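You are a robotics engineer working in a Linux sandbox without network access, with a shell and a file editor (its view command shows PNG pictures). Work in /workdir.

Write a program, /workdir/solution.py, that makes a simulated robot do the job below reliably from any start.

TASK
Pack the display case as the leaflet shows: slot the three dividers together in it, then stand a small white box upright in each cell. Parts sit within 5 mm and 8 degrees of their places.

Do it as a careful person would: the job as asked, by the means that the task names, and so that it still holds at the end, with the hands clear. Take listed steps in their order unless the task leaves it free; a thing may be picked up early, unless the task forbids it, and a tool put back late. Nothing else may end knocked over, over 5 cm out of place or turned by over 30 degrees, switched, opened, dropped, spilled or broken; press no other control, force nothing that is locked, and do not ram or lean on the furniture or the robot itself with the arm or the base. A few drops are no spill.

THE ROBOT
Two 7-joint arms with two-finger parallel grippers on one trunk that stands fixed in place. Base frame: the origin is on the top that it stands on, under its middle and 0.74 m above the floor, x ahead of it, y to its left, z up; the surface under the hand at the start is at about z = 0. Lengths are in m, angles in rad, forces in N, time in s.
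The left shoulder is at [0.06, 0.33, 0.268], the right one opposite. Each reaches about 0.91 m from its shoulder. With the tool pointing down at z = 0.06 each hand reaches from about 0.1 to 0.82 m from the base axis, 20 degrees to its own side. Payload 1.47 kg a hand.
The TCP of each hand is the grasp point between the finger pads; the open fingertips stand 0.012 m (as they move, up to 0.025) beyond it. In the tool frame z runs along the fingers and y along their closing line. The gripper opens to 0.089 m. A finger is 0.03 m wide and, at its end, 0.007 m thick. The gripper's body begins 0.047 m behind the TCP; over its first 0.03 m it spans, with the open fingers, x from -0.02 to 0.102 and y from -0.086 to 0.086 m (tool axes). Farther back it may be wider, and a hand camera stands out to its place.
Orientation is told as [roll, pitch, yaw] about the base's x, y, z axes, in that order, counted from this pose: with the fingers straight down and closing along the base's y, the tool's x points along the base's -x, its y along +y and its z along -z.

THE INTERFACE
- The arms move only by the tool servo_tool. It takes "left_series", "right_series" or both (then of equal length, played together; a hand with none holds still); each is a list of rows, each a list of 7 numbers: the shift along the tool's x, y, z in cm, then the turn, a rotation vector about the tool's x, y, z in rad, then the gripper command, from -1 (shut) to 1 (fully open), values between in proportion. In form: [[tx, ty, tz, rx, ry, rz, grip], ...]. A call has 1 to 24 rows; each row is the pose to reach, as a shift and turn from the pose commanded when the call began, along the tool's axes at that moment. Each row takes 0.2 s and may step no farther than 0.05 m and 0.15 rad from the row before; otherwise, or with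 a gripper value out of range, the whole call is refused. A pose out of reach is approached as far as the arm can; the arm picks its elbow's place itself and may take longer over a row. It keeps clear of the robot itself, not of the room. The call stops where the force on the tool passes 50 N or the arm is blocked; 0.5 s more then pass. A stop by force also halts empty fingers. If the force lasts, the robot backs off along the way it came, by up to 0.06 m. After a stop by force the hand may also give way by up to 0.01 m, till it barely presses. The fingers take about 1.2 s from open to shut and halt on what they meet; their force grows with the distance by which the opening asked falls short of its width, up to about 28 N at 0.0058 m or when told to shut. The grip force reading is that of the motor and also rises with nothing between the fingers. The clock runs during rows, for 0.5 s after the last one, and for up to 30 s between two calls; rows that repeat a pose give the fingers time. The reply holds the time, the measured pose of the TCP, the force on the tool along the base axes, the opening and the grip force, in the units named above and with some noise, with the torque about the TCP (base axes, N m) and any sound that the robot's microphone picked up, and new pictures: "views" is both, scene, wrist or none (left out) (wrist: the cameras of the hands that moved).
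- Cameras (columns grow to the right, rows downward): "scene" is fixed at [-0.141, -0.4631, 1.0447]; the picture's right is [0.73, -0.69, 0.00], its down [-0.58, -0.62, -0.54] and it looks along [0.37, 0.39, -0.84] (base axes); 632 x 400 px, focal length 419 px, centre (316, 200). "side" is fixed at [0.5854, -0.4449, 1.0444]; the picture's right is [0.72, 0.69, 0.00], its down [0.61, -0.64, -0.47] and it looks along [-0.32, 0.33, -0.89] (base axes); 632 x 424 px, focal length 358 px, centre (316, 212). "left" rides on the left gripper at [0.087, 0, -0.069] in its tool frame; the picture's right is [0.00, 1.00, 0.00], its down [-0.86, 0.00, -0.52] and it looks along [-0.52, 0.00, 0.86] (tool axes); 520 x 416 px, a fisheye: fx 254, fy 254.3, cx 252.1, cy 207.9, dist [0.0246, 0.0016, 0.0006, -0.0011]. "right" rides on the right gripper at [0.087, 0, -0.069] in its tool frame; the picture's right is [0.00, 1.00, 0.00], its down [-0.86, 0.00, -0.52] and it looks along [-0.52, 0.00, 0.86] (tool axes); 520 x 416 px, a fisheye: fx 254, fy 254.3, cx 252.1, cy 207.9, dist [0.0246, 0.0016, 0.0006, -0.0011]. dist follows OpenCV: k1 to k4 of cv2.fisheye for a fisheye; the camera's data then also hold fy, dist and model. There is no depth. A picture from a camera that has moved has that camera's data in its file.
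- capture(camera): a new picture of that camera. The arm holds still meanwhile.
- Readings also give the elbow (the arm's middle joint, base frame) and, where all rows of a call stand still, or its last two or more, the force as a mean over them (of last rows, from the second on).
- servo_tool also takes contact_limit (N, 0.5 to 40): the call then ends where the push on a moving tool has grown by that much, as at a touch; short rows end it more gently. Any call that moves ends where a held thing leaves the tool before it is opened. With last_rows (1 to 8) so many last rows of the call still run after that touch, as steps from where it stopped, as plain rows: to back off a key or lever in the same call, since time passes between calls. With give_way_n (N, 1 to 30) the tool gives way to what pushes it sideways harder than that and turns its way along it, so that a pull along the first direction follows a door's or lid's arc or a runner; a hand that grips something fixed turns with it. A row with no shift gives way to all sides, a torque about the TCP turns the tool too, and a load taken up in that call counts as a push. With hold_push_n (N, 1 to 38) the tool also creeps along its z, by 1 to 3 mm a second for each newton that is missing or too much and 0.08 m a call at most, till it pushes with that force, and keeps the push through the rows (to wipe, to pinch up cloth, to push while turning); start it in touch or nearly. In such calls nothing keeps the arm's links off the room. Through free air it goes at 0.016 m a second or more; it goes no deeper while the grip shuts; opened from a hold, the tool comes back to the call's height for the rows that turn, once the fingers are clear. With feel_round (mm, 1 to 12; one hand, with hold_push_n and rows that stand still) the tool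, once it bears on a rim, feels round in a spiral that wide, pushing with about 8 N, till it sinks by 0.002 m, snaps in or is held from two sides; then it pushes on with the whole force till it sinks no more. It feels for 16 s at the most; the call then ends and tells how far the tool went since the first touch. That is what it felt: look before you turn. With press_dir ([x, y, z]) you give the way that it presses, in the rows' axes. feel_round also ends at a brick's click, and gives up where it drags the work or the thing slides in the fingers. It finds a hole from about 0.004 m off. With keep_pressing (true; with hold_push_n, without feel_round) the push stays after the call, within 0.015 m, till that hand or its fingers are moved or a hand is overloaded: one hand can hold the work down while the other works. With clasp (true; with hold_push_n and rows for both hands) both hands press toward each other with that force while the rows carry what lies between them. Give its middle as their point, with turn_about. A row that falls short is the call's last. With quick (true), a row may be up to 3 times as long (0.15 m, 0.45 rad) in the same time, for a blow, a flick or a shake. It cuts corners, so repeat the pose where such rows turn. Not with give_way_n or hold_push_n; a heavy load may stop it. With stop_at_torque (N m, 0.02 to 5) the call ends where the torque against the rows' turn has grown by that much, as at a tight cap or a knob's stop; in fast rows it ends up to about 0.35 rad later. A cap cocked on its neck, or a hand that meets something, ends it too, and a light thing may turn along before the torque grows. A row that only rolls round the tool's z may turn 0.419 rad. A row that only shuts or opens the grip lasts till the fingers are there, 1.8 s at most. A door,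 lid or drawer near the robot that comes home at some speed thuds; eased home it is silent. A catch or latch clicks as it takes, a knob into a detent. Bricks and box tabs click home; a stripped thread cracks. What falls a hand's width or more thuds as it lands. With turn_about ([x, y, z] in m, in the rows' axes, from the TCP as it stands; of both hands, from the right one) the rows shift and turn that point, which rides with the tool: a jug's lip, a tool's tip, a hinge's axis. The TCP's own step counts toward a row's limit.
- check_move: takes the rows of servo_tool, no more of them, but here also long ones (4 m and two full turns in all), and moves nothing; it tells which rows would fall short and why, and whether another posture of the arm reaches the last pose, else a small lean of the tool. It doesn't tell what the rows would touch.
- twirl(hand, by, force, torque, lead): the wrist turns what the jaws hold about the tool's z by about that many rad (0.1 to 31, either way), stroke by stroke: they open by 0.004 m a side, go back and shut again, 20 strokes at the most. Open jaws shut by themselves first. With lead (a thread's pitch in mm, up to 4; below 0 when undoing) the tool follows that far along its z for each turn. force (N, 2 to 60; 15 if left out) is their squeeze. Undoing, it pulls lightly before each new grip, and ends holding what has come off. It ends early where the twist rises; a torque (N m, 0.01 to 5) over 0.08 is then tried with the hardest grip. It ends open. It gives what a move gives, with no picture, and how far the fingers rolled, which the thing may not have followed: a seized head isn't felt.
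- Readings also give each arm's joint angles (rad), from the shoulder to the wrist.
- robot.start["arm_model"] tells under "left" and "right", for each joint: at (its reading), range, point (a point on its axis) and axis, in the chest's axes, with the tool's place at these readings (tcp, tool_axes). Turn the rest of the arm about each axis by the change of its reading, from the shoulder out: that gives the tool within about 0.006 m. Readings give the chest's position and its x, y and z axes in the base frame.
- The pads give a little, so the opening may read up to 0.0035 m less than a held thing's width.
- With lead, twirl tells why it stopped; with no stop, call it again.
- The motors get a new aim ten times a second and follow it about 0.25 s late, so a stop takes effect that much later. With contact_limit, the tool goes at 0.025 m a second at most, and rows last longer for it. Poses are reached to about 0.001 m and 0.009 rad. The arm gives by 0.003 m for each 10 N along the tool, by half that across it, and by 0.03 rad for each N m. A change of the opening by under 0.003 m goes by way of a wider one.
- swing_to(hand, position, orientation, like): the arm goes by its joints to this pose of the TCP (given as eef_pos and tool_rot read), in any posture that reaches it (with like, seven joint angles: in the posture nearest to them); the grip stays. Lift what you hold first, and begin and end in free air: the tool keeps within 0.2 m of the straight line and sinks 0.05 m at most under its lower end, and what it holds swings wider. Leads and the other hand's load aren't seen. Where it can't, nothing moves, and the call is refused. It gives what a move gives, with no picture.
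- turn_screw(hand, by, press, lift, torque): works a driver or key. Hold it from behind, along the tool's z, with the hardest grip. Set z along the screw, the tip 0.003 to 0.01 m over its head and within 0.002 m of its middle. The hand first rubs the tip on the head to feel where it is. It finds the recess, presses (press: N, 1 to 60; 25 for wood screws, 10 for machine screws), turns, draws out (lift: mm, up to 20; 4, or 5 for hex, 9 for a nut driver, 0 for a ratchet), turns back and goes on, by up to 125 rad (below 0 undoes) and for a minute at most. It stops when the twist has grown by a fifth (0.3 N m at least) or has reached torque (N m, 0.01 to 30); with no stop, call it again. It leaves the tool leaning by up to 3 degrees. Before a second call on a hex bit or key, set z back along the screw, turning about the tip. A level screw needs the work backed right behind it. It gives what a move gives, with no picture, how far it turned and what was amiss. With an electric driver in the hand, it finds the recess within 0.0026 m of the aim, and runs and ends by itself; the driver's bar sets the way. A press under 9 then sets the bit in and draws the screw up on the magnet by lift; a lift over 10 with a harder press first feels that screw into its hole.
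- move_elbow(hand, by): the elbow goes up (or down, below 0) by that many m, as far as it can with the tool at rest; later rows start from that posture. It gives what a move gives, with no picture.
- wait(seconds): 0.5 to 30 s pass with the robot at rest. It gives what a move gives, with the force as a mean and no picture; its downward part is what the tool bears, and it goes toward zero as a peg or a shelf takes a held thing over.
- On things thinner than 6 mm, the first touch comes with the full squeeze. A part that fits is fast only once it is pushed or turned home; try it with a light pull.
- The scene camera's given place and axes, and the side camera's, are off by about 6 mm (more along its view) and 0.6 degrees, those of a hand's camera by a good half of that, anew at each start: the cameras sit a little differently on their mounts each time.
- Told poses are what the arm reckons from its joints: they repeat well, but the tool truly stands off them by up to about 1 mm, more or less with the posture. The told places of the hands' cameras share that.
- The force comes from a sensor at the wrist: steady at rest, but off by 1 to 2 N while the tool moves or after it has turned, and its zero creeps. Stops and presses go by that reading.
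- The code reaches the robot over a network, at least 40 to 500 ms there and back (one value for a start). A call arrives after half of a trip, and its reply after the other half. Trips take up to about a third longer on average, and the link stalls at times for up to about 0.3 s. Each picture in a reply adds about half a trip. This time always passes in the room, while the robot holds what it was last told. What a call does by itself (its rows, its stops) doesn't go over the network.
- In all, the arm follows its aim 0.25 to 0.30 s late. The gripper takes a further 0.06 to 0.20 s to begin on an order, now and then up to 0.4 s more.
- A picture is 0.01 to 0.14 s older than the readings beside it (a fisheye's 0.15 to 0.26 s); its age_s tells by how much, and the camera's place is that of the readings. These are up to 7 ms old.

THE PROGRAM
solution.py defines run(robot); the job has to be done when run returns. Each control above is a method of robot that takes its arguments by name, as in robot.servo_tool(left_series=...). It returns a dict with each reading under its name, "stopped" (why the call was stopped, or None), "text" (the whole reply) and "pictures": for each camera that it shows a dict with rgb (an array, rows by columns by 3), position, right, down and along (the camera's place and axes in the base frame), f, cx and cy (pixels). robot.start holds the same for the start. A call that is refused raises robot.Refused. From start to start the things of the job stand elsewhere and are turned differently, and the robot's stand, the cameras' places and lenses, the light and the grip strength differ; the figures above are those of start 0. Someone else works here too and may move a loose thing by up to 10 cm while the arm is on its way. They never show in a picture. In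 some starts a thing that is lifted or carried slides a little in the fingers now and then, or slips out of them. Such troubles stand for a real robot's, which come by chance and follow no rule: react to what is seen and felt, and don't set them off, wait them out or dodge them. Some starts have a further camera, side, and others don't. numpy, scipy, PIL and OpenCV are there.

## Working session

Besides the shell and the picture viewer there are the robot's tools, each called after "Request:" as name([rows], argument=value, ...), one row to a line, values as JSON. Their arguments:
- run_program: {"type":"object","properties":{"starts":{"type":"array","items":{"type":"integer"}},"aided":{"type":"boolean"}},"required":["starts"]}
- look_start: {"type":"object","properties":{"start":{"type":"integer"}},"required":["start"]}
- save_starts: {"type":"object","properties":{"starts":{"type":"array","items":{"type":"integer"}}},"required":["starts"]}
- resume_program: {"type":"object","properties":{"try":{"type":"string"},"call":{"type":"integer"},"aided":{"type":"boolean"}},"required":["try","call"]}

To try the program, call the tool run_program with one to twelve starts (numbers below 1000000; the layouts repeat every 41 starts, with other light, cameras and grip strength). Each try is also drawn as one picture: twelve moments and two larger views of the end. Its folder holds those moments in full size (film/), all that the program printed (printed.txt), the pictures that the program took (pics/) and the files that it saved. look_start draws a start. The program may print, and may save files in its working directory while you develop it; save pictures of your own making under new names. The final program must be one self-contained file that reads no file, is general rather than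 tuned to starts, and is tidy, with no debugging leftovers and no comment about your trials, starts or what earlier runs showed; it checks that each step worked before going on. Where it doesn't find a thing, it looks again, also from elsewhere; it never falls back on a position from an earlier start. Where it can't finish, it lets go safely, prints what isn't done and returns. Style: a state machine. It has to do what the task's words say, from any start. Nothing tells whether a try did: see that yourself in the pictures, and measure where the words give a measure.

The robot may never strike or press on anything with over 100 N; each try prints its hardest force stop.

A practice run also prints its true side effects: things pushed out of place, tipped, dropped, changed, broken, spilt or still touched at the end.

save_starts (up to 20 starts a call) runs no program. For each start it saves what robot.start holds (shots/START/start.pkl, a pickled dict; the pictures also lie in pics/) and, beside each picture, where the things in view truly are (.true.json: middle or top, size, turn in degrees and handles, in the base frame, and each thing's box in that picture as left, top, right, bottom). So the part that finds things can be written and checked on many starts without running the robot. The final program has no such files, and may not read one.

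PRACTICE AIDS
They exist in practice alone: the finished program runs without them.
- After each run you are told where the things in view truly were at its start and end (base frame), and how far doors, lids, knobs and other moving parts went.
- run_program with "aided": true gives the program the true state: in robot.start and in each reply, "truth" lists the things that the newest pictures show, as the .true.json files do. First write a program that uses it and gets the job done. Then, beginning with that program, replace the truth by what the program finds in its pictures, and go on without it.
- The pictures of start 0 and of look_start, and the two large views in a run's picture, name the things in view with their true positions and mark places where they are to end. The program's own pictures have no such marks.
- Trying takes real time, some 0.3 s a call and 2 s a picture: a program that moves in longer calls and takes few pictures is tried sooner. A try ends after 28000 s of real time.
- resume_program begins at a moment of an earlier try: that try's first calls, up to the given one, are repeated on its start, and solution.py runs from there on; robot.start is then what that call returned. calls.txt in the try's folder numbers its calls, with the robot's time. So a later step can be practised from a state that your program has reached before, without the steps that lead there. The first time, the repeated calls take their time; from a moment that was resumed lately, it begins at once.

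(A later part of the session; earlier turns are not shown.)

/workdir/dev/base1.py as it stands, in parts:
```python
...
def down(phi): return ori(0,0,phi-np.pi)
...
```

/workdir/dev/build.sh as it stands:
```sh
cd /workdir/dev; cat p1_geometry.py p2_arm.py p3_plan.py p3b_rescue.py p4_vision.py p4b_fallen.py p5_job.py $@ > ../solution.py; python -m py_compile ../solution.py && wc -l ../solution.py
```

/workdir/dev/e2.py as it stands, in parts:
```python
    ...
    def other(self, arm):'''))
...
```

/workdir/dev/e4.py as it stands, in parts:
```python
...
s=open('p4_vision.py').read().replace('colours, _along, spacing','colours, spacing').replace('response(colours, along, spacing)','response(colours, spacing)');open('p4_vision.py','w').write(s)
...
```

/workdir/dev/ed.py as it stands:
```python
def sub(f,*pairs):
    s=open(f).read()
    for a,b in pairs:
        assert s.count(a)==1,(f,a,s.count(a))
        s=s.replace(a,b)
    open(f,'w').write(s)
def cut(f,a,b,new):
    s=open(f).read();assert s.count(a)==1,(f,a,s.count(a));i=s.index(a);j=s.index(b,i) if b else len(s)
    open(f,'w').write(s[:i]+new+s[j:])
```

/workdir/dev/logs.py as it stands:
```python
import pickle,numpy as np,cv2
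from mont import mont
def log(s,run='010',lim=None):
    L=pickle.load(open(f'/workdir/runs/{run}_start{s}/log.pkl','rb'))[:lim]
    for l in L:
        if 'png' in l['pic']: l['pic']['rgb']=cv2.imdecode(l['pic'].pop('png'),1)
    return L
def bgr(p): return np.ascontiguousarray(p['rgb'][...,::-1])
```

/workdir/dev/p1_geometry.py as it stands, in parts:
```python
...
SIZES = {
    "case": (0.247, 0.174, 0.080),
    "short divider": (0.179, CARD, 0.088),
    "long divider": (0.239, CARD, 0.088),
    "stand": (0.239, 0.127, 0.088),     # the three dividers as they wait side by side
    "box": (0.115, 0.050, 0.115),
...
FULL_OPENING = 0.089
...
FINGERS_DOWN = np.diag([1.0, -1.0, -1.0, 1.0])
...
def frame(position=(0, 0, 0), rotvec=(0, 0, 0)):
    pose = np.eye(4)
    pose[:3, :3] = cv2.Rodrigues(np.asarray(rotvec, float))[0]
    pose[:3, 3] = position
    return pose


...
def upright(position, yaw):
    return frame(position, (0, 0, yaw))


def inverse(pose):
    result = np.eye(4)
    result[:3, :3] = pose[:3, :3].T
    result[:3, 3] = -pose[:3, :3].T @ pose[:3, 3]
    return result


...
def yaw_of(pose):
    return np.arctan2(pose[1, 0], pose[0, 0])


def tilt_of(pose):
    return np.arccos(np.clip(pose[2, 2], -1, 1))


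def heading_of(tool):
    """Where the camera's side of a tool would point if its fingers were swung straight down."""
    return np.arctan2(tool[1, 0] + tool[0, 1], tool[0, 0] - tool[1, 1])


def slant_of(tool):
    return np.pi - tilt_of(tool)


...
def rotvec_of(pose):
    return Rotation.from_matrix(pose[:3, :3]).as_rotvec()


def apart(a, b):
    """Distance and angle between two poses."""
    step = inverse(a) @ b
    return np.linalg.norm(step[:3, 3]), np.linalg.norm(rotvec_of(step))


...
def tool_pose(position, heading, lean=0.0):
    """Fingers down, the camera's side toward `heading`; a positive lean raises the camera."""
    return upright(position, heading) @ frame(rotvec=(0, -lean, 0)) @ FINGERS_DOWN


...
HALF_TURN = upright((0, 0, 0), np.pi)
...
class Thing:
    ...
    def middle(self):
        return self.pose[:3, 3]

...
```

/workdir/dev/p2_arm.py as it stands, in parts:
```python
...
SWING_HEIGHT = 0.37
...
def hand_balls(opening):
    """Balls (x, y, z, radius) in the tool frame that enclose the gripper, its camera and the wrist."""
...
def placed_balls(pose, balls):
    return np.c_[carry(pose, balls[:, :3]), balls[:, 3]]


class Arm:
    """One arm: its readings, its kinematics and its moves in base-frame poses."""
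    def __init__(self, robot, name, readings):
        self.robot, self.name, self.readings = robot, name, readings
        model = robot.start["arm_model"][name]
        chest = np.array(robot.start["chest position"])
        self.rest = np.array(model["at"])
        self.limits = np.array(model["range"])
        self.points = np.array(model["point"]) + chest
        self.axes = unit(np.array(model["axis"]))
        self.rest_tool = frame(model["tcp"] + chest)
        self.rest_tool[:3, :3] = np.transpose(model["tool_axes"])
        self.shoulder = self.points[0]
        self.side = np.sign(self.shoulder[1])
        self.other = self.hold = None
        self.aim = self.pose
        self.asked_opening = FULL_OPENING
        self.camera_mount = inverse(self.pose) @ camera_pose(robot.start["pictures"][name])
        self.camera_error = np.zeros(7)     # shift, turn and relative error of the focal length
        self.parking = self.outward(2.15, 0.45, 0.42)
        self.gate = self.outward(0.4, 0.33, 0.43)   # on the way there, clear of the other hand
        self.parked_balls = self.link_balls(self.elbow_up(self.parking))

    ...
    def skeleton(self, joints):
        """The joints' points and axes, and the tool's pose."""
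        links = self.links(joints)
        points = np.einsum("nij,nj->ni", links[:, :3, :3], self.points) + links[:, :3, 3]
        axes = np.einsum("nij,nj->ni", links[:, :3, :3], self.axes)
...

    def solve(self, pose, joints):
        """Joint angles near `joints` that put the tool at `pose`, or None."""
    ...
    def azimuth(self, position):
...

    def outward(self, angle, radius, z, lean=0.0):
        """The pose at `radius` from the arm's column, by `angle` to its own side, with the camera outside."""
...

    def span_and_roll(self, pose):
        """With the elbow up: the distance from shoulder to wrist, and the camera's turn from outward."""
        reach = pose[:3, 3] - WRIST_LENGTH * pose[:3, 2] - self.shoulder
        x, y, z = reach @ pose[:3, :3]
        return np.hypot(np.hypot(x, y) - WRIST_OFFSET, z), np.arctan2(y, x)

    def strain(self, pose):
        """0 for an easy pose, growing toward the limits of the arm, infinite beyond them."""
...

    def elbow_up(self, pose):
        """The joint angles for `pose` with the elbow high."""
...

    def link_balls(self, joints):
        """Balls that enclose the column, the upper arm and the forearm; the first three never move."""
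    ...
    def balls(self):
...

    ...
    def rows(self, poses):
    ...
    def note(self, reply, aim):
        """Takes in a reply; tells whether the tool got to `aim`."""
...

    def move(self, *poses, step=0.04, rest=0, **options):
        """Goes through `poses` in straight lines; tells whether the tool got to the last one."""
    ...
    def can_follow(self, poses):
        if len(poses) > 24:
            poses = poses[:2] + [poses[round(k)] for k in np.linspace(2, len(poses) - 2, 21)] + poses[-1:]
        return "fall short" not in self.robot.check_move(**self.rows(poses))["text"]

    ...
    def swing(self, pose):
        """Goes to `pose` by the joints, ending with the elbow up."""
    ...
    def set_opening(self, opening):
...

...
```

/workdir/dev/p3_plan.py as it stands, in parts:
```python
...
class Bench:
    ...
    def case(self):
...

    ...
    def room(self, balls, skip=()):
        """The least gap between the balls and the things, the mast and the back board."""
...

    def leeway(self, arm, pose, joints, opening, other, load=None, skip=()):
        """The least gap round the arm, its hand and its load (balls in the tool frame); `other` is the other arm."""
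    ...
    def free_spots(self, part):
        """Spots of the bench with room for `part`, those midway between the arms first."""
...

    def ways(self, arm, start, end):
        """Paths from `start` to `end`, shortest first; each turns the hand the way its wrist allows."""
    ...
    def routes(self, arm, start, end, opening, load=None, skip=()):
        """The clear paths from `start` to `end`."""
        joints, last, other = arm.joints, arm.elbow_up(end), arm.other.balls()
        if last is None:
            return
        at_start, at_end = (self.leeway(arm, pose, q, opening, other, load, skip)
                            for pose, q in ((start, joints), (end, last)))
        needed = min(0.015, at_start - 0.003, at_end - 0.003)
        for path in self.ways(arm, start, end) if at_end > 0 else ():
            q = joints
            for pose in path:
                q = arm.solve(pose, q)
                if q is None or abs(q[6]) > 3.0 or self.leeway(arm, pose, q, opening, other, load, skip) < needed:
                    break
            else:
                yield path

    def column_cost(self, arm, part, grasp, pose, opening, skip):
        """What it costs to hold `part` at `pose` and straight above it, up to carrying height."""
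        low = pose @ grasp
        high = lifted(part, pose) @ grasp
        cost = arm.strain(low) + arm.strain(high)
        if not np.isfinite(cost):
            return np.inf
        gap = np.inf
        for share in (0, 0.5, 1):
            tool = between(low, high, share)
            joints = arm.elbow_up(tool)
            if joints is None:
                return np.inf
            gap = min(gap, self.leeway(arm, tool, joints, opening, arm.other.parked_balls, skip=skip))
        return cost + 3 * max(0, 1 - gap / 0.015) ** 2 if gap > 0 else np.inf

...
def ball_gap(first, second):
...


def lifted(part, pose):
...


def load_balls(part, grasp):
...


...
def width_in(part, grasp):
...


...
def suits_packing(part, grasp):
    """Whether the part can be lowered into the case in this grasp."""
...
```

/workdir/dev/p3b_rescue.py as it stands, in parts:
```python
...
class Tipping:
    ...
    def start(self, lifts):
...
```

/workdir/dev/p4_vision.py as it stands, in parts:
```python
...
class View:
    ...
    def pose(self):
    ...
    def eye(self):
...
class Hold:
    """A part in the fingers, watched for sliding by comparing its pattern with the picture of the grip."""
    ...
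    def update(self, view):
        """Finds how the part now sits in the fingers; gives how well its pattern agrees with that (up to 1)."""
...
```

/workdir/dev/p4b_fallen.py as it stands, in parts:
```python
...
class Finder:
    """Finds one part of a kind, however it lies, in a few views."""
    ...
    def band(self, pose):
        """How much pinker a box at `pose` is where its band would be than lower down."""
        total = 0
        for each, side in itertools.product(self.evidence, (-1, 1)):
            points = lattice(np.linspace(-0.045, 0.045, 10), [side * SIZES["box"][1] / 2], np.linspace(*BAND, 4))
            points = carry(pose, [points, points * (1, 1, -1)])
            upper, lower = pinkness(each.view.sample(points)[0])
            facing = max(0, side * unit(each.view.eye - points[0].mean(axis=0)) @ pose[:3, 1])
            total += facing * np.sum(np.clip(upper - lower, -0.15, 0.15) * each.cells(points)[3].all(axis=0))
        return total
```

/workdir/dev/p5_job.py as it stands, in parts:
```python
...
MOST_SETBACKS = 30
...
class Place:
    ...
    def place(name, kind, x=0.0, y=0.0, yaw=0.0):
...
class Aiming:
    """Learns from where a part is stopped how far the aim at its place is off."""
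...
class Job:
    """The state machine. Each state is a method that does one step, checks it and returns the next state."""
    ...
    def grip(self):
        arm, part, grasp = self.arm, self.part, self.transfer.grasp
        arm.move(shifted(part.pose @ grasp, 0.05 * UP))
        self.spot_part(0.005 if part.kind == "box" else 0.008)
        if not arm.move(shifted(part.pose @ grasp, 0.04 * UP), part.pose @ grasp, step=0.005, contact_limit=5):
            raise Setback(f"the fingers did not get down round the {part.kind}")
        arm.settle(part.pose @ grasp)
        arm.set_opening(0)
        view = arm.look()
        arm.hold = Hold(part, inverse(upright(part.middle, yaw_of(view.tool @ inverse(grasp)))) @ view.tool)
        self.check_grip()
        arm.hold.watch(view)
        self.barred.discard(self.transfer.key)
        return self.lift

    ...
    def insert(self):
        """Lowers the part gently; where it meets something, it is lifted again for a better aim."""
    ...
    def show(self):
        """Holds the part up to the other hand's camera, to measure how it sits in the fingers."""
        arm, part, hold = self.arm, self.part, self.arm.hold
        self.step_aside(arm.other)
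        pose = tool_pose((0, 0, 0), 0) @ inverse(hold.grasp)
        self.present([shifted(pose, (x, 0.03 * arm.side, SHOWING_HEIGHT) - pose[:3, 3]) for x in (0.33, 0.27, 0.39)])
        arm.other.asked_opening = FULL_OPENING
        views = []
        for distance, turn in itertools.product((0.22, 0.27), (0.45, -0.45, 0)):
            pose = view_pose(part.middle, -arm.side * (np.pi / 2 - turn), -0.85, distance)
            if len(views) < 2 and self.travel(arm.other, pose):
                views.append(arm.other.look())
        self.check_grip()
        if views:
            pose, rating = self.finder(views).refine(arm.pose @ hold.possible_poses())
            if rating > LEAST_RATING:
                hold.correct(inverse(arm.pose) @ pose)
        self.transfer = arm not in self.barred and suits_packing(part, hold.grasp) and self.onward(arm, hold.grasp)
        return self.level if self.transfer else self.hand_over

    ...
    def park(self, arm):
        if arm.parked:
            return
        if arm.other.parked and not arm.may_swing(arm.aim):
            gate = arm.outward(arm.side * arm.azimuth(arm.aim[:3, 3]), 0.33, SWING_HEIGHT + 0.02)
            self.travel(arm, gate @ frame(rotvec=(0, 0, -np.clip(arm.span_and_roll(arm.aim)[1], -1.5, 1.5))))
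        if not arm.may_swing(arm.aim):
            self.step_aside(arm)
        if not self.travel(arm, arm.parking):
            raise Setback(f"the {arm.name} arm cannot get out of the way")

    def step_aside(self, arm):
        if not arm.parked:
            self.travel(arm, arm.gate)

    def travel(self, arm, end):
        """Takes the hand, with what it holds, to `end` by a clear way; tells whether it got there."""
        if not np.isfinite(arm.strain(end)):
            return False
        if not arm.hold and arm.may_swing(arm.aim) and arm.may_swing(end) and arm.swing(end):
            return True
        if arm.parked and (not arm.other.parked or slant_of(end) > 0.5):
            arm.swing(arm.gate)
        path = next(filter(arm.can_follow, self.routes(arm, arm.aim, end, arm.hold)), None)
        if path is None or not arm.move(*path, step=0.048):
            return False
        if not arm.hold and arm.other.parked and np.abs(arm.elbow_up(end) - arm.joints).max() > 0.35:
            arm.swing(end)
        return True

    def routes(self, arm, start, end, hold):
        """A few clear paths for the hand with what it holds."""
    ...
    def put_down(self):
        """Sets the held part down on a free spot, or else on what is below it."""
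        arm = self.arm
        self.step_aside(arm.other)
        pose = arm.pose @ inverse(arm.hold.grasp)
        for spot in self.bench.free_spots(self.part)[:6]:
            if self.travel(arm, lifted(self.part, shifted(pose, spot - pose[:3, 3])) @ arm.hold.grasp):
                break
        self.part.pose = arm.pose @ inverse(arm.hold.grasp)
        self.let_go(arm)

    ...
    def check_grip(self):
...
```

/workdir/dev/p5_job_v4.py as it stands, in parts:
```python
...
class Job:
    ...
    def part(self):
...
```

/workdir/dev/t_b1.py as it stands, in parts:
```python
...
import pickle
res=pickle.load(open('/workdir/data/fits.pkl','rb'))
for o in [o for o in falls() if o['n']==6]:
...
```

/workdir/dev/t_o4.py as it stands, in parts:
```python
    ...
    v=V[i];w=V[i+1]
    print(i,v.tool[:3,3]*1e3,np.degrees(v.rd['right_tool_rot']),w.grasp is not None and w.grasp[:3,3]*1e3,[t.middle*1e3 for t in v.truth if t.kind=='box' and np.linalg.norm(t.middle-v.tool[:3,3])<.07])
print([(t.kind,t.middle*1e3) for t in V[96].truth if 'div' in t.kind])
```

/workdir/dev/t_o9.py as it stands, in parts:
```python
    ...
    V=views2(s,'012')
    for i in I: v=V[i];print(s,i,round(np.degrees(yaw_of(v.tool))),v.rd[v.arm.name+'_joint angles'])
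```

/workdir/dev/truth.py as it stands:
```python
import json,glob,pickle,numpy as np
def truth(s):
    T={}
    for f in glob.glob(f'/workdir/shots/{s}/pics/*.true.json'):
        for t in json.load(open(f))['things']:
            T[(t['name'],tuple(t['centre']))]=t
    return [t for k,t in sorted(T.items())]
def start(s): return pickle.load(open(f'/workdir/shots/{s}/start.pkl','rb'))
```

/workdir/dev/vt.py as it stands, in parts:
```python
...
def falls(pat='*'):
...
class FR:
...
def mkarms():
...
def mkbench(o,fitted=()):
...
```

```bash
cd /workdir/dev; python - <<'EOF'
from ed import *
sub('p4b_fallen.py',('''than lower down."""
        total = 0
''','''than lower down; in doubt it stands upright."""
        total = 0.6 * pose[2, 2]
'''))
EOF
cat > spy.py <<'EOF'


# ---- development only
import pickle,time,traceback
np.set_printoptions(precision=1,suppress=True,linewidth=220)
LOG=[];OUT=[];CUR={'tag':'','t0':time.time(),'limit':3300};_print=print
class Done(Exception): pass
def say(*a): OUT.append(' '.join(str(x) for x in a))
def print(*a): say('>>>',*a);_print(*a)
def _things(T):
    out=[]
    for t in T or []:
        k={'display case':'case','small white box':'box'}.get(t['name'],t['name'])
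        if k in SIZES: out.append(Thing(k,upright(t['centre'],np.radians(t['yaw']))));out[-1].tilt=t['tilt']
    return out
class Spy:
    def __init__(s,r): s.r=r;s.start=r.start;s.Refused=r.Refused
    def __getattr__(s,n):
        def call(**k):
            try: r=getattr(s.r,n)(**k)
            except s.Refused as e: say('   refused',n,str(e)[:150]);raise
            if r.get('truth'): CUR['truth']=r['truth']
            if n=='check_move':
                if 'short' in r['text'] and not OUT[-1].startswith('   check'): say('   check:',r['text'][:30],r['text'].partition('(')[2][:90])
            elif n=='capture':
                J=CUR['job'];a=[a for a in J.arms if a.name==k['camera']][0];p=dict(r['pictures'][a.name]);p['png']=cv2.imencode('.png',p.pop('rgb'))[1]
                LOG.append(dict(tag=CUR['tag'],name=a.name,pic=p,truth=r.get('truth'),mount=a.camera_mount,cal=a.camera_error,things=[(t.kind,t.pose,t.packed,t.astray) for t in J.bench.things if t is not J.part],stand=J.bench.stand and J.bench.stand.pose,part=J.part and (J.part.kind,J.part.pose),grasp=J.arm.hold and J.arm.hold.grasp,rd={k:v for k,v in a.readings.items() if k not in('pictures','truth','text','arm_model')}))
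            else:
                h=k.get('hand') or('left' if 'left_series' in k else 'right')
                if r.get('stopped') and CUR['tag'] not in('press',) and not(CUR['tag']=='insert' and 'contact' in r['stopped'][:80] and 0): say('   stop',CUR['tag'],r['stopped'][11:60],np.array(r[h+'_eef_pos'])*1e3,'F',r[h+'_force'])
                if 'left_series' in k and 'right_series' in k: say('   both',r['left_force'],r['right_force'])
            if r.get('heard'): say('   HEARD',r['heard'])
            return r
        return call
_update=Hold.update
def _u(s,v):
    a=_update(s,v);sl=np.r_[s.slide[:3]*1e3,np.degrees(s.slide[3:])]
    if a<.75 or np.abs(sl-getattr(s,'last',0)).max()>1.2: say(f'   hold #{len(LOG)-1} {a:.2f}',sl)
    s.last=sl;return a
Hold.update=_u
_learn=Aiming.learn
def _l(s,aim,sh): say('   miss',aim*1e3,round(sh*1e3,1));_learn(s,aim,sh)
Aiming.learn=_l
def _near(kind,p):
    c=[t for l in LOG[-2:] for t in _things(l['truth']) if t.kind==kind]
    return min(c,key=lambda t:np.linalg.norm(t.middle-p)) if c else None
def _err(kind,P):
    t=_near(kind,P[:3,3]);return t and np.r_[(P[:3,3]-t.middle)*1e3,np.degrees(tilt_of(P))-t.tilt]
_refine=Finder.refine
def _r(s,poses):
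    P,r=_refine(s,poses);say(f'   found {s.kind} {r:.2f}',(P[:3,3]*1e3).round(),'tilt',round(np.degrees(tilt_of(P))),'err',_err(s.kind,P));return P,r
Finder.refine=_r
_correct=Hold.correct
def _c(s,P):
    g=s.grasp;_correct(s,P);d=inverse(g)@s.grasp;say('   corrected',d[:3,3]*1e3,np.degrees(rotvec_of(d)),'err',_err(s.part.kind,CUR['job'].arm.pose@inverse(s.grasp)))
Hold.correct=_c
QUIET='raise_hands survey find_case take_stock approach grip lift bring align insert release judge find_fallen'.split()
def _wrap(name):
    f=getattr(Job,name)
    def g(J):
        if time.time()-CUR['t0']>CUR['limit']: raise Done('TIME')
        CUR['tag']=name;r=f(J);a=J.arm;pre=f"{a.readings['clock']:.0f} #{len(LOG)-1} {name}"
        if name=='calibrate_cameras': say(pre,*[np.r_[b.camera_error[:3]*1e3,np.degrees(b.camera_error[3:6])*10,b.camera_error[6]*1e3] for b in J.arms],J.bench.case.middle*1e3,round(np.degrees(yaw_of(J.bench.case.pose)),2))
        elif name=='find_parts': say(pre,J.missing,[(t.kind[:2],*(t.middle[:2]*1e3).round().astype(int).tolist()) for t in J.bench.things if not t.packed])
        elif name=='choose':
            if r==J.approach: t=J.transfer;say(pre,J.place.name,t.arm.name,f'cost {t.cost:.1f} lean {np.arcsin(t.grasp[2,0]):.1f} off {t.grasp[0,3]*1e3:.0f}',t.part.middle[:2]*1e3,'' if t.packs else 'RELAY')
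        elif name=='press': say('  ',pre,'misses',J.misses)
        elif name=='rescue':
            w=J.remedy;say(pre,CUR['names'][r.__func__],f'{w.arm.name} first {w.first} cost {w.cost:.1f} slant {slant_of(J.part.pose@w.reach):.1f} at {w.grasp[:3,3]*1e3} suits {suits_packing(J.part,w.grasp)}' if isinstance(w,Seizure) else '')
        elif name not in QUIET: say(pre,a.name,'->',CUR['names'].get(getattr(r,'__func__',0)))
        return r
    setattr(Job,name,g);CUR.setdefault('names',{})[g]=name
for _n in QUIET+'calibrate_cameras find_parts choose set_down press inspect revisit recover search examine rescue seize tip_up drag show hand_over level lay_aside remeasure_case finish'.split():
    if hasattr(Job,_n): _wrap(_n)
def run(robot):
    say('begin')
    try:
        CUR['job']=J=Job(Spy(robot));J.run()
    except Done as e: say('DONE',e)
    except Exception: say(traceback.format_exc()[-900:]);raise
    finally:
        say('real s',round(time.time()-CUR['t0']),'cpu',round(time.process_time()));pickle.dump(LOG,open('log.pkl','wb'));open('out.txt','w').write('\n'.join(OUT)+'\n')
EOF
cat > exp5.py <<'EOF'

# forced drops, to practise the rescue
_bring=Job.bring
def drop(J,rng,lo=.03,hi=1):
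    a=J.arm;end=lifted(J.part,J.transfer.goal)@a.hold.grasp
    path=next(filter(a.can_follow,J.routes(a,a.aim,end,a.hold)))
    k=int(rng.uniform(lo,hi)**1.5*len(path));first=max(0,k-8)
    if first: a.move(*path[:first],step=.048)
    rest=(path[first:]+[path[-1]]*6)[:k-first+8];rows=a.rows(rest)
    for r in rows[a.name+'_series'][max(0,k-first-1):]: r[6]=1 if J.part.kind=='box' else -.5
    a.note(J.robot.servo_tool(**rows),rest[-1]);say('DROP',J.part.kind,k,'of',len(path),path[k][:2,3]*1e3);a.set_opening(0);J.check_grip()
def bring(J):
    if not hasattr(J,'rng'):
        J.rng=np.random.default_rng(int(J.robot.start['pictures']['scene']['rgb'].sum())+SEED);J.todo=DROPS(J.rng)
    n=sum(p.part is not None for p in J.places)
    if not J.todo and n>J.lastn and STOP: raise Done('ok')
    if J.todo and n>=J.todo[0]: J.lastn=n;J.todo.pop(0);drop(J,J.rng)
    return _bring(J)
Job.bring=bring;CUR['names'][bring]='bring'
SEED=0;STOP=True;CUR['limit']=2100;MOST_SETBACKS=8
DROPS=lambda r:[int(r.integers(0,3)),3] if r.random()<.6 else [3,4]
EOF
sh build.sh spy.py exp5.py
```

```text
2444 ../solution.py
```

```bash
cd /workdir/dev; cat > t_dry.py <<'EOF'
from vt import *
import pickle
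exec(open('p5_job.py').read())
res=pickle.load(open('/workdir/data/fits.pkl','rb'))
class Fake:
    start=FR.start
    class Refused(Exception): pass
    def put(s,a,P,q,w=None):
        ang=Rotation.from_matrix((P@FINGERS_DOWN@HALF_TURN)[:3,:3]).as_euler('xyz')
        r={a.name+'_eef_pos':P[:3,3],a.name+'_tool_rot':ang,a.name+'_joint angles':q,'stopped':None}
        if w is not None: r[a.name+'_width']=w
        return r
    def follow(s,a,rows):
        q=a.joints;P=a.pose;prev=a.aim
        for r in rows:
            T=a.aim@frame(np.array(r[:3])/100,r[3:6]);q2=a.solve(T,q)
            if q2 is None: return P,q,False
            q,P=q2,T
        return P,q,True
    def servo_tool(s,**k):
        out={}
        for a in J.arms:
            rows=k.get(a.name+'_series')
            if not rows: continue
            assert len(rows)<=24
            R=[np.eye(4)]+[frame(np.array(r[:3])/100,r[3:6]) for r in rows]
            for x,y in zip(R,R[1:]): d,t=apart(x,y);assert d<=.05 and t<=.15,(d,t)
            P,q,ok=s.follow(a,rows);w=(rows[-1][6]+1)/2*FULL_OPENING
            if w==0 and (a.hold or (TAG[-1] in('seize','hand_over'))): w=a.hold.width if a.hold else width_in(J.part,inverse(J.part.pose)@P)
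            out.update(s.put(a,P,q,w))
            if not ok: TAG.append('SHORT')
            if TAG[-1]=='tip_up' and len(rows) in(22,23) and 'contact_limit' in k and np.linalg.norm(rows[-1][:3])<2.3: out['stopped']='x'
        return out
    def check_move(s,**k):
        for a in J.arms:
            if a.name+'_series' in k: return {'text':'' if s.follow(a,k[a.name+'_series'])[2] else 'fall short'}
    def swing_to(s,hand,position,orientation,like):
        a=[a for a in J.arms if a.name==hand][0];return s.put(a,a.skeleton(np.array(like))[2],np.array(like))
class FV: pass
def look(a): TAG.append('.');v=FV();v.tool=a.pose;return v
Arm.look=look;Hold.watch=lambda s,v:None
class FF:
    def search(s): return J.part.pose,1
    def refine(s,p): return J.part.pose,1
Job.finder=lambda s,v:FF()
_t=Job.travel
def tr(s,a,e):
    r=_t(s,a,e)
    if not r and TAG[0]!='' and [t for t in TAG if len(t)>2][-1]!='examine': TAG.insert(-1,'x')
    return r
Job.travel=tr
for o in [o for o in falls() if o['n']==6][int(sys.argv[1])::2]:
    key=(o['s'],o['i']);B=mkbench(o);F=[v for k,v in res.items() if k[0]==o['s'] and k[1]<o['i']]
    if len(sys.argv)>2 and f'{key[0]}.{key[1]}' not in sys.argv: continue
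    J=Job(Fake());J.calibrated=True
    J.bench.things=[t for t in B.things if not(t.packed and any(np.linalg.norm(t.middle-f.middle)<.02 for f in F))];J.bench.stand=B.stand
    J.part=p=Thing(res[key].kind,res[key].pose,astray=True);J.bench.things.append(p);TAG=['-'];t0=time.time()
    J.place=[q for q in J.places if q.kind==p.kind][0];J.put_off.add(p)
    for a in J.arms: a.swing(a.parking)
    st=J.examine
    for _ in range(9):
        TAG.append(st.__name__)
        try: st=st()
        except Setback as e: TAG.append(f'[{e}]');break
        if st==J.judge: st=J.rescue
        if st in(J.align,J.examine,J.finish): break
    print(*key,p.kind[:3],' '.join(TAG[2:]).replace(' .','.'),'%.0fs'%(time.time()-t0),flush=True)
EOF
export OMP_NUM_THREADS=1; (timeout 560 python t_dry.py 0 > /tmp/d0 2>&1 & timeout 560 python t_dry.py 1 >/tmp/d1 2>&1; wait); cat /tmp/d0 /tmp/d1
```

```text
82 43 box .... rescue tip_up 2s
82 77 box .... rescue tip_up 3s
83 31 lon .... rescue seize x x show.. level. bring 1s
83 52 box .... rescue seize show x.. hand_over show x.. level. bring 2s
83 73 box .... rescue drag 13s
85 238 box .... rescue x x drag [the left arm does not get to the box] 18s
85 364 box .... rescue seize show x x.. hand_over show x.. level. bring 2s
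86 60 box .... rescue seize show x.. level. bring 2s
86 290 box .... rescue seize show x.. level. bring 1s
89 41 box .... rescue drag 6s
89 198 box .... rescue seize show x.. hand_over show x.. level. bring 1s
92 29 lon .... rescue seize x x show.. level. bring 1s
92 55 box .... rescue seize show x.. hand_over show x.. level. bring 2s
93 21 sho .... rescue seize show x.. hand_over show x.. level. bring 2s
93 41 lon .... rescue seize show x.. x x x x x x x hand_over [the left arm cannot hold the long divider up] 4s
93 61 box .... rescue seize show x.. level. bring 2s
94 31 lon .... rescue seize show x.. hand_over x x show.. level. bring 2s
94 54 box .... rescue seize show x.. hand_over show x.. level. bring 2s
94 74 box .... rescue seize show x.. hand_over show x.. level. bring 2s
98 38 lon .... rescue seize x x show.. level. bring 1s
98 58 box .... rescue seize show x.. hand_over show x.. level. bring 3s
82 60 box .... rescue drag 17s
83 21 sho .... rescue seize show x.. level. bring 1s
83 42 lon .... rescue seize show x.. level. bring 3s
83 62 box .... rescue seize show x.. level. bring 1s
85 41 box .... rescue seize show x.. level. bring 1s
85 249 box .... rescue seize show x.. level. bring 1s
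86 43 box .... rescue x seize show x.. hand_over show x.. level. bring 10s
86 280 box .... rescue drag 11s
86 300 box .... rescue tip_up 3s
89 58 box .... rescue seize show x x.. level. bring 1s
91 56 box .... rescue x drag [the right arm does not get to the box] 12s
92 45 box .... rescue tip_up 2s
92 69 box .... rescue seize show x.. hand_over show x.. level. bring 3s
93 31 lon .... rescue seize show x.. hand_over show x.. level. bring 2s
93 51 box .... rescue seize show x.. level. bring 3s
94 21 sho .... rescue seize show x.. level. bring 2s
94 41 lon .... rescue seize show x.. hand_over show x.. level. bring 4s
94 64 box .... rescue drag 2s
96 22 sho .... rescue seize show x.. level. bring 2s
98 48 box .... rescue seize show x.. level. bring 4s
98 68 box .... rescue tip_up 2s
```

```bash
cd /workdir/dev; python - <<'EOF'
from ed import *
sub('t_dry.py',('''TAG.insert(-1,'x')
''','''
        TAG.insert(-1,'x')
        if len(sys.argv)>2:
            q=a.elbow_up(e);h=a.hold;B=s.bench
            print('  fail',TAG[-1],a.name,e[:3,3],'head %.1f slant %.1f'%(heading_of(e),slant_of(e)),np.array(a.span_and_roll(e)),q,end=' ')
            if q is not None:
                hand=placed_balls(e,hand_balls(h.width if h else max(a.opening,a.asked_opening)));L=a.link_balls(q);m=np.r_[L[3:],hand]
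                print('room %.3f other %.3f self %.3f'%(B.room(m,[h.part] if h else []),ball_gap(m,a.other.balls())-.018,ball_gap(hand,L[:6])-.014),end=' ')
                if h: l=placed_balls(e,load_balls(h.part,h.grasp));print('load %.3f %.3f'%(B.room(l,[h.part]),ball_gap(l,np.r_[L,a.other.balls()])),end='')
            print()
'''))
EOF
export OMP_NUM_THREADS=1; python t_dry.py 0 83.31 93.41 85.238 86.60 & python t_dry.py 1 91.56 86.43 > /tmp/d1; wait; cat /tmp/d1
```

```text
  fail show right [ 0.37 -0.05  0.41] head -1.1 slant 0.8 [ 0.45 -2.01] [ 0.48 -0.25 -0.17  1.97  0.8   1.57  1.37] room 0.094 other -0.006 self 0.288 
  fail show right [ 0.29 -0.05  0.41] head -2.0 slant 0.8 [ 0.29 -2.89] [ 0.83 -0.99 -0.05  2.63  0.33  0.71  2.65] room 0.057 other 0.027 self 0.196 
83 31 lon .... rescue seize x x show.. level. bring 1s
  fail drag right [-0.13 -0.06  0.39] head 0.7 slant 0.0 [ 0.45 -1.5 ] [ 2.2  -0.47 -0.    2.02 -0.    1.59  1.5 ] room -0.010 other 0.256 self 0.230 
  fail drag left [ 0.06 -0.1   0.23] head 0.0 slant 0.0 [0.41 1.58] [ 1.58 -0.14 -0.    2.19 -0.    1.09  1.58] room 0.064 other 0.076 self 0.271 
85 238 box .... rescue x x drag [the left arm does not get to the box] 17s
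  fail . right [ 0.29 -0.05  0.41] head -2.0 slant 0.8 [ 0.29 -2.89] [ 0.83 -0.99 -0.05  2.63  0.33  0.71  2.65] room 0.057 other 0.002 self 0.196 
86 60 box .... rescue seize show x.. level. bring 2s
  fail . right [ 0.29 -0.05  0.41] head -2.0 slant 0.8 [ 0.29 -2.89] [ 0.83 -0.99 -0.05  2.63  0.33  0.71  2.65] room 0.053 other 0.038 self 0.196 
  fail hand_over left [0.29 0.09 0.43] head 1.3 slant 1.0 [0.26 2.09] [ 0.69 -1.17 -0.06  2.72  0.51  0.72  1.71] room 0.178 other 0.328 self 0.206 load 0.164 0.203
  fail hand_over left [ 0.29 -0.33  0.38] head -0.0 slant 0.0 [0.72 1.24] None 
  fail hand_over left [ 0.26 -0.33  0.38] head -0.0 slant 0.0 [0.71 1.28] None 
  fail hand_over left [ 0.29 -0.36  0.38] head -0.0 slant 0.0 [0.74 1.25] None 
  fail hand_over left [ 0.26 -0.36  0.38] head -0.0 slant 0.0 [0.74 1.29] None 
  fail hand_over left [ 0.32 -0.39  0.38] head -0.0 slant 0.0 [0.78 1.22] None 
  fail hand_over left [ 0.29 -0.39  0.38] head -0.0 slant 0.0 [0.77 1.26] None 
93 41 lon .... rescue seize show x.. x x x x x x x hand_over [the left arm cannot hold the long divider up] 5s
  fail seize right [-0.06 -0.02  0.39] head 0.4 slant 0.0 [ 0.45 -1.5 ] [ 1.95 -0.47 -0.    2.02 -0.    1.59  1.5 ] room -0.015 other 0.216 self 0.230 
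  fail . right [ 0.29 -0.05  0.41] head -2.0 slant 0.8 [ 0.29 -2.89] [ 0.83 -0.99 -0.05  2.63  0.33  0.71  2.65] room 0.057 other 0.002 self 0.196 
  fail . left [0.29 0.05 0.41] head 2.0 slant 0.8 [0.29 2.89] [ 0.83 -0.99 -0.05  2.63  0.33  0.71  2.65] room 0.057 other 0.003 self 0.196 
86 43 box .... rescue x seize show x.. hand_over show x.. level. bring 7s
  fail drag right [0.08 0.14 0.23] head 0.0 slant 0.0 [ 0.45 -1.54] [ 1.54  0.   -0.    2.03 -0.    1.11  1.54] room 0.104 other 0.034 self 0.315 
91 56 box .... rescue x drag [the right arm does not get to the box] 14s
```

```bash
cd /workdir/dev; python - <<'EOF'
from ed import *
sub('t_dry.py',('''            print()
''','''            print()
            if q is not None and np.isfinite(a.strain(e)):
                W=[]
                for path in list(B.ways(a,a.aim,e))[::5]:
                    q=a.joints
                    for i,P in enumerate(path):
                        q0=q;q=a.solve(P,q)
                        if q is None: W.append(f'ik{i}/{len(path)}{q0.round(1)}');break
                        if abs(q[6])>3: W.append('roll');break
                        g=B.leeway(a,P,q,.089,a.other.balls(),h and load_balls(h.part,h.grasp),[h.part] if h else [])
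                        if g<.015: W.append(f'gap{i}/{len(path)} {g:.3f}');break
                print('     ',a.joints,W[:6])
'''))
sub('p5_job.py',('pose = tool_pose((0, 0, 0), 0) @ inverse(hold.grasp)','pose = tool_pose((0, 0, 0), 0.5 * arm.side) @ inverse(hold.grasp)'),('(0.22, 0.27), (0.45, -0.45, 0))','(0.23, 0.28), (0.9, 0.05, 0.5))'))
EOF
export OMP_NUM_THREADS=1; python t_dry.py 0 83.31 93.41 85.238 86.60 & python t_dry.py 1 91.56  > /tmp/d1; wait; cat /tmp/d1; python -c "
from vt import *
print(mkarms()[0].limits.T)"
```

```text
83 31 lon .... rescue seize show.. level. bring 1s
  fail drag right [-0.13 -0.06  0.39] head 0.7 slant 0.0 [ 0.45 -1.5 ] [ 2.2  -0.47 -0.    2.02 -0.    1.59  1.5 ] room -0.010 other 0.256 self 0.230 
      [ 2.74 -0.87  0.14  2.78 -0.43  1.6   2.2 ] ['gap4/6 0.006', 'gap4/6 0.002', 'gap3/7 0.007', 'gap2/7 0.005', 'gap6/7 -0.010', 'gap7/8 -0.010']
  fail drag left [ 0.06 -0.1   0.23] head 0.0 slant 0.0 [0.41 1.58] [ 1.58 -0.14 -0.    2.19 -0.    1.09  1.58] room 0.064 other 0.076 self 0.271 
      [-2.15 -0.05  0.    1.54 -0.    1.65 -0.  ] ['gap17/22 0.002', 'gap23/42 0.008', 'gap14/34 0.005', 'gap17/34 0.015', 'gap14/27 -0.010', 'gap21/42 0.010']
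85 238 box .... rescue x x drag [the left arm does not get to the box] 17s
86 60 box .... rescue seize show.. level. bring 1s
  fail hand_over left [0.29 0.09 0.43] head 1.3 slant 1.0 [0.26 2.09] [ 0.69 -1.17 -0.06  2.72  0.51  0.72  1.71] room 0.178 other 0.331 self 0.206 load 0.164 0.203
      [-1.17 -1.1   0.86  1.62  0.95  2.16  0.47] ['gap4/7 0.013', 'gap9/16 0.003', 'gap10/13 0.011', 'gap4/13 0.013', 'gap4/7 0.011', 'gap9/16 0.011']
  fail hand_over left [ 0.29 -0.33  0.38] head 0.5 slant 0.0 [0.71 1.74] None 
  fail hand_over left [ 0.26 -0.33  0.38] head 0.5 slant 0.0 [0.71 1.78] None 
  fail hand_over left [ 0.29 -0.36  0.38] head 0.5 slant 0.0 [0.74 1.75] None 
  fail hand_over left [ 0.26 -0.36  0.38] head 0.5 slant 0.0 [0.73 1.79] None 
  fail hand_over left [ 0.32 -0.39  0.38] head 0.5 slant 0.0 [0.77 1.72] None 
  fail hand_over left [ 0.29 -0.39  0.38] head 0.5 slant 0.0 [0.76 1.76] None 
93 41 lon .... rescue seize show.. x x x x x x x hand_over [the left arm cannot hold the long divider up] 3s
  fail drag right [0.08 0.14 0.23] head 0.0 slant 0.0 [ 0.45 -1.54] [ 1.54  0.   -0.    2.03 -0.    1.11  1.54] room 0.104 other 0.034 self 0.315 
      [-2.15 -0.05 -0.    1.54 -0.    1.65 -0.  ] ['gap16/23 0.015', 'gap23/42 0.004', 'gap13/34 0.008', 'gap16/34 0.010', 'gap14/29 -0.006', 'gap20/42 0.009']
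91 56 box .... rescue x drag [the right arm does not get to the box] 19s
[[-3.05 -2.02 -3.05 -0.05 -3.05 -1.66 -3.05]
 [ 3.05  2.06  3.05  3.16  3.05  3.11  3.05]]
```

```bash
cd /workdir/dev; python - <<'EOF'
from ed import *
cut('p3_plan.py','''        """The clear paths from `start` to `end`."""''','    def column_cost','''        """The clear paths from `start` to `end`; those that pass something narrowly come last."""
        last, other = arm.elbow_up(end), arm.other.balls()
        if last is None:
            return
        at_start, at_end = (self.leeway(arm, pose, joints, opening, other, load, skip)
                            for pose, joints in ((start, arm.joints), (end, last)))
        needed, wanted = np.minimum((0.005, 0.015), min(at_start, at_end) - 0.003)
        narrow = []
        for path in self.ways(arm, start, end) if at_end > 0 else ():
            joints, gap = arm.joints, np.inf
            for pose in path:
                joints = arm.solve(pose, joints)
                if joints is None or abs(joints[6]) > 3.0:
                    break
                gap = min(gap, self.leeway(arm, pose, joints, opening, other, load, skip))
                if gap < needed:
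                    break
            else:
                if gap < wanted:
                    narrow.append((-gap, path))
                else:
                    yield path
        yield from (path for _, path in sorted(narrow, key=first_of))

''')
sub('p5_job.py',('arm.outward(arm.side * arm.azimuth(arm.aim[:3, 3]), 0.33','arm.outward(max(-1.0, arm.side * arm.azimuth(arm.aim[:3, 3])), 0.33'),('free_spots(self.part)[:6]','free_spots(self.part)[::3]'))
EOF
export OMP_NUM_THREADS=1; (timeout 560 python t_dry.py 0 > /tmp/d0 2>&1 & timeout 560 python t_dry.py 1 >/tmp/d1 2>&1; wait); cat /tmp/d0 /tmp/d1 | grep -E " x|\[|Err"; sh build.sh spy.py exp5.py
```

```text
85 238 box .... rescue x drag [the left arm does not get to the box] 17s
92 29 lon .... rescue seize x show.. level. bring 2s
94 31 lon .... rescue seize show.. hand_over x show.. level. bring 3s
98 38 lon .... rescue seize x show.. level. bring 1s
91 56 box .... rescue x drag [the right arm does not get to the box] 16s
93 31 lon .... rescue seize show.. hand_over show x.. level. bring 1s
2452 ../solution.py
```

```bash
cd /workdir/dev; python - <<'EOF'
from ed import *
sub('t_dry.py',('''if g<.015: W.append(f'gap{i}/{len(path)} {g:.3f}');break''','''if g<.005:
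                            hand=placed_balls(P,hand_balls(.089));L=a.link_balls(q);m=np.r_[L[3:],hand]
                            W.append(f'gap{i}/{len(path)} {P[:3,3]} room {B.room(m):.3f} oth {ball_gap(m,a.other.balls())-.018:.3f} self {ball_gap(hand,L[:6])-.014:.3f} q{q.round(1)}');break'''),("print('     ',a.joints,W[:6])","print('     ',a.joints,*W,sep='\\n')"))
EOF
export OMP_NUM_THREADS=1; python t_dry.py 1 91.56
```

```text
  fail drag right [0.08 0.14 0.23] head 0.0 slant 0.0 [ 0.45 -1.54] [ 1.54  0.   -0.    2.03 -0.    1.11  1.54] room 0.104 other 0.034 self 0.315 
     
[-2.15 -0.05 -0.    1.54 -0.    1.65 -0.  ]
ik19/23[-2.2 -2.  -0.4  2.2 -1.2  2.7 -2.8]
gap23/42 [-0.01 -0.15  0.38] room 0.004 oth 0.183 self 0.070 q[-1.7 -1.7 -0.2  2.1 -0.4  2.7 -1.4]
gap14/34 [ 0.12 -0.37  0.35] room 0.103 oth 0.252 self 0.000 q[-2.  -1.5  0.2  2.5  0.2  2.2  0.3]
gap20/34 [ 0.01 -0.07  0.42] room 0.003 oth 0.165 self 0.084 q[-1.7 -1.6 -0.1  1.7 -0.5  3.  -2.2]
gap14/29 [ 0.08 -0.4   0.29] room 0.001 oth 0.237 self -0.006 q[-1.6 -1.5  0.1  2.7  0.1  2.  -0.5]
gap21/42 [-0.19 -0.12  0.35] room -0.013 oth 0.211 self 0.196 q[-2.1 -1.3 -0.8  2.1 -0.8  2.1 -1.9]
gap22/34 [ 0.28 -0.18  0.3 ] room -0.014 oth 0.196 self 0.111 q[-1.5 -1.8  0.5  2.3  0.9  2.5  0.5]
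gap22/34 [ 0.33 -0.18  0.3 ] room -0.001 oth 0.251 self 0.202 q[-1.1 -1.3  0.8  2.3  0.9  2.  -0.5]
gap30/38 [ 0.16 -0.06  0.32] room 0.003 oth 0.252 self 0.162 q[-0.6 -1.5  0.7  2.2  0.9  2.2  0.5]
gap31/42 [ 0.27 -0.02  0.27] room -0.001 oth 0.236 self 0.235 q[-0.7 -1.3  1.   2.2  1.   1.9  0.1]
gap36/42 [0.27 0.14 0.23] room -0.003 oth 0.128 self 0.319 q[-0.9 -1.2  1.3  1.8  1.1  1.7  0.9]
gap38/43 [0.12 0.07 0.32] room -0.005 oth 0.102 self 0.253 q[-0.4 -1.2  1.   1.9  1.   2.   0.6]
91 56 box .... rescue x drag [the right arm does not get to the box] 17s
```

```bash
cd /workdir/dev; python - <<'EOF'
from ed import *
sub('p5_job.py',('''        if arm.parked and (not arm.other.parked or slant_of(end) > 0.5):
            arm.swing(arm.gate)
''','''        if arm.parked:
            arm.swing(arm.gate_to(end) if arm.other.parked else arm.gate)
'''),('''            gate = arm.outward(max(-1.0, arm.side * arm.azimuth(arm.aim[:3, 3])), 0.33, SWING_HEIGHT + 0.02)
            self.travel(arm, gate @ frame(rotvec=(0, 0, -np.clip(arm.span_and_roll(arm.aim)[1], -1.5, 1.5))))
''','''            self.travel(arm, arm.gate_to(arm.aim))
'''),('arm.swing(arm.gate_to(end) if arm.other.parked else arm.gate)','arm.swing(arm.gate_to(end) if arm.other.parked else arm.aside)'),('self.travel(arm, arm.gate)','self.travel(arm, arm.aside)'))
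sub('p2_arm.py',('self.gate = self.outward(0.4, 0.33, 0.43)  ','self.aside = self.outward(0.4, 0.33, 0.43) '),('''    def span_and_roll(''','''    def gate_to(self, pose):
        """The pose near `pose` at which a swing from or to the parking place ends."""
        gate = self.outward(np.clip(self.side * self.azimuth(pose[:3, 3]), -1.0, 2.1), 0.33, SWING_HEIGHT + 0.02)
        return gate @ frame(rotvec=(0, 0, -np.clip(self.span_and_roll(pose)[1], -1.5, 1.5)))

    def span_and_roll('''))
EOF
export OMP_NUM_THREADS=1; (timeout 560 python t_dry.py 0 > /tmp/d0 2>&1 & timeout 560 python t_dry.py 1 >/tmp/d1 2>&1; wait); cat /tmp/d0 /tmp/d1 | grep -E " x|\[|Err"; sh build.sh spy.py exp5.py
```

```text
92 29 lon .... rescue seize x show.. level. bring 1s
94 31 lon .... rescue seize show.. hand_over x show.. level. bring 3s
98 38 lon .... rescue seize x show.. level. bring 1s
93 31 lon .... rescue seize show.. hand_over show x.. level. bring 2s
2456 ../solution.py
```

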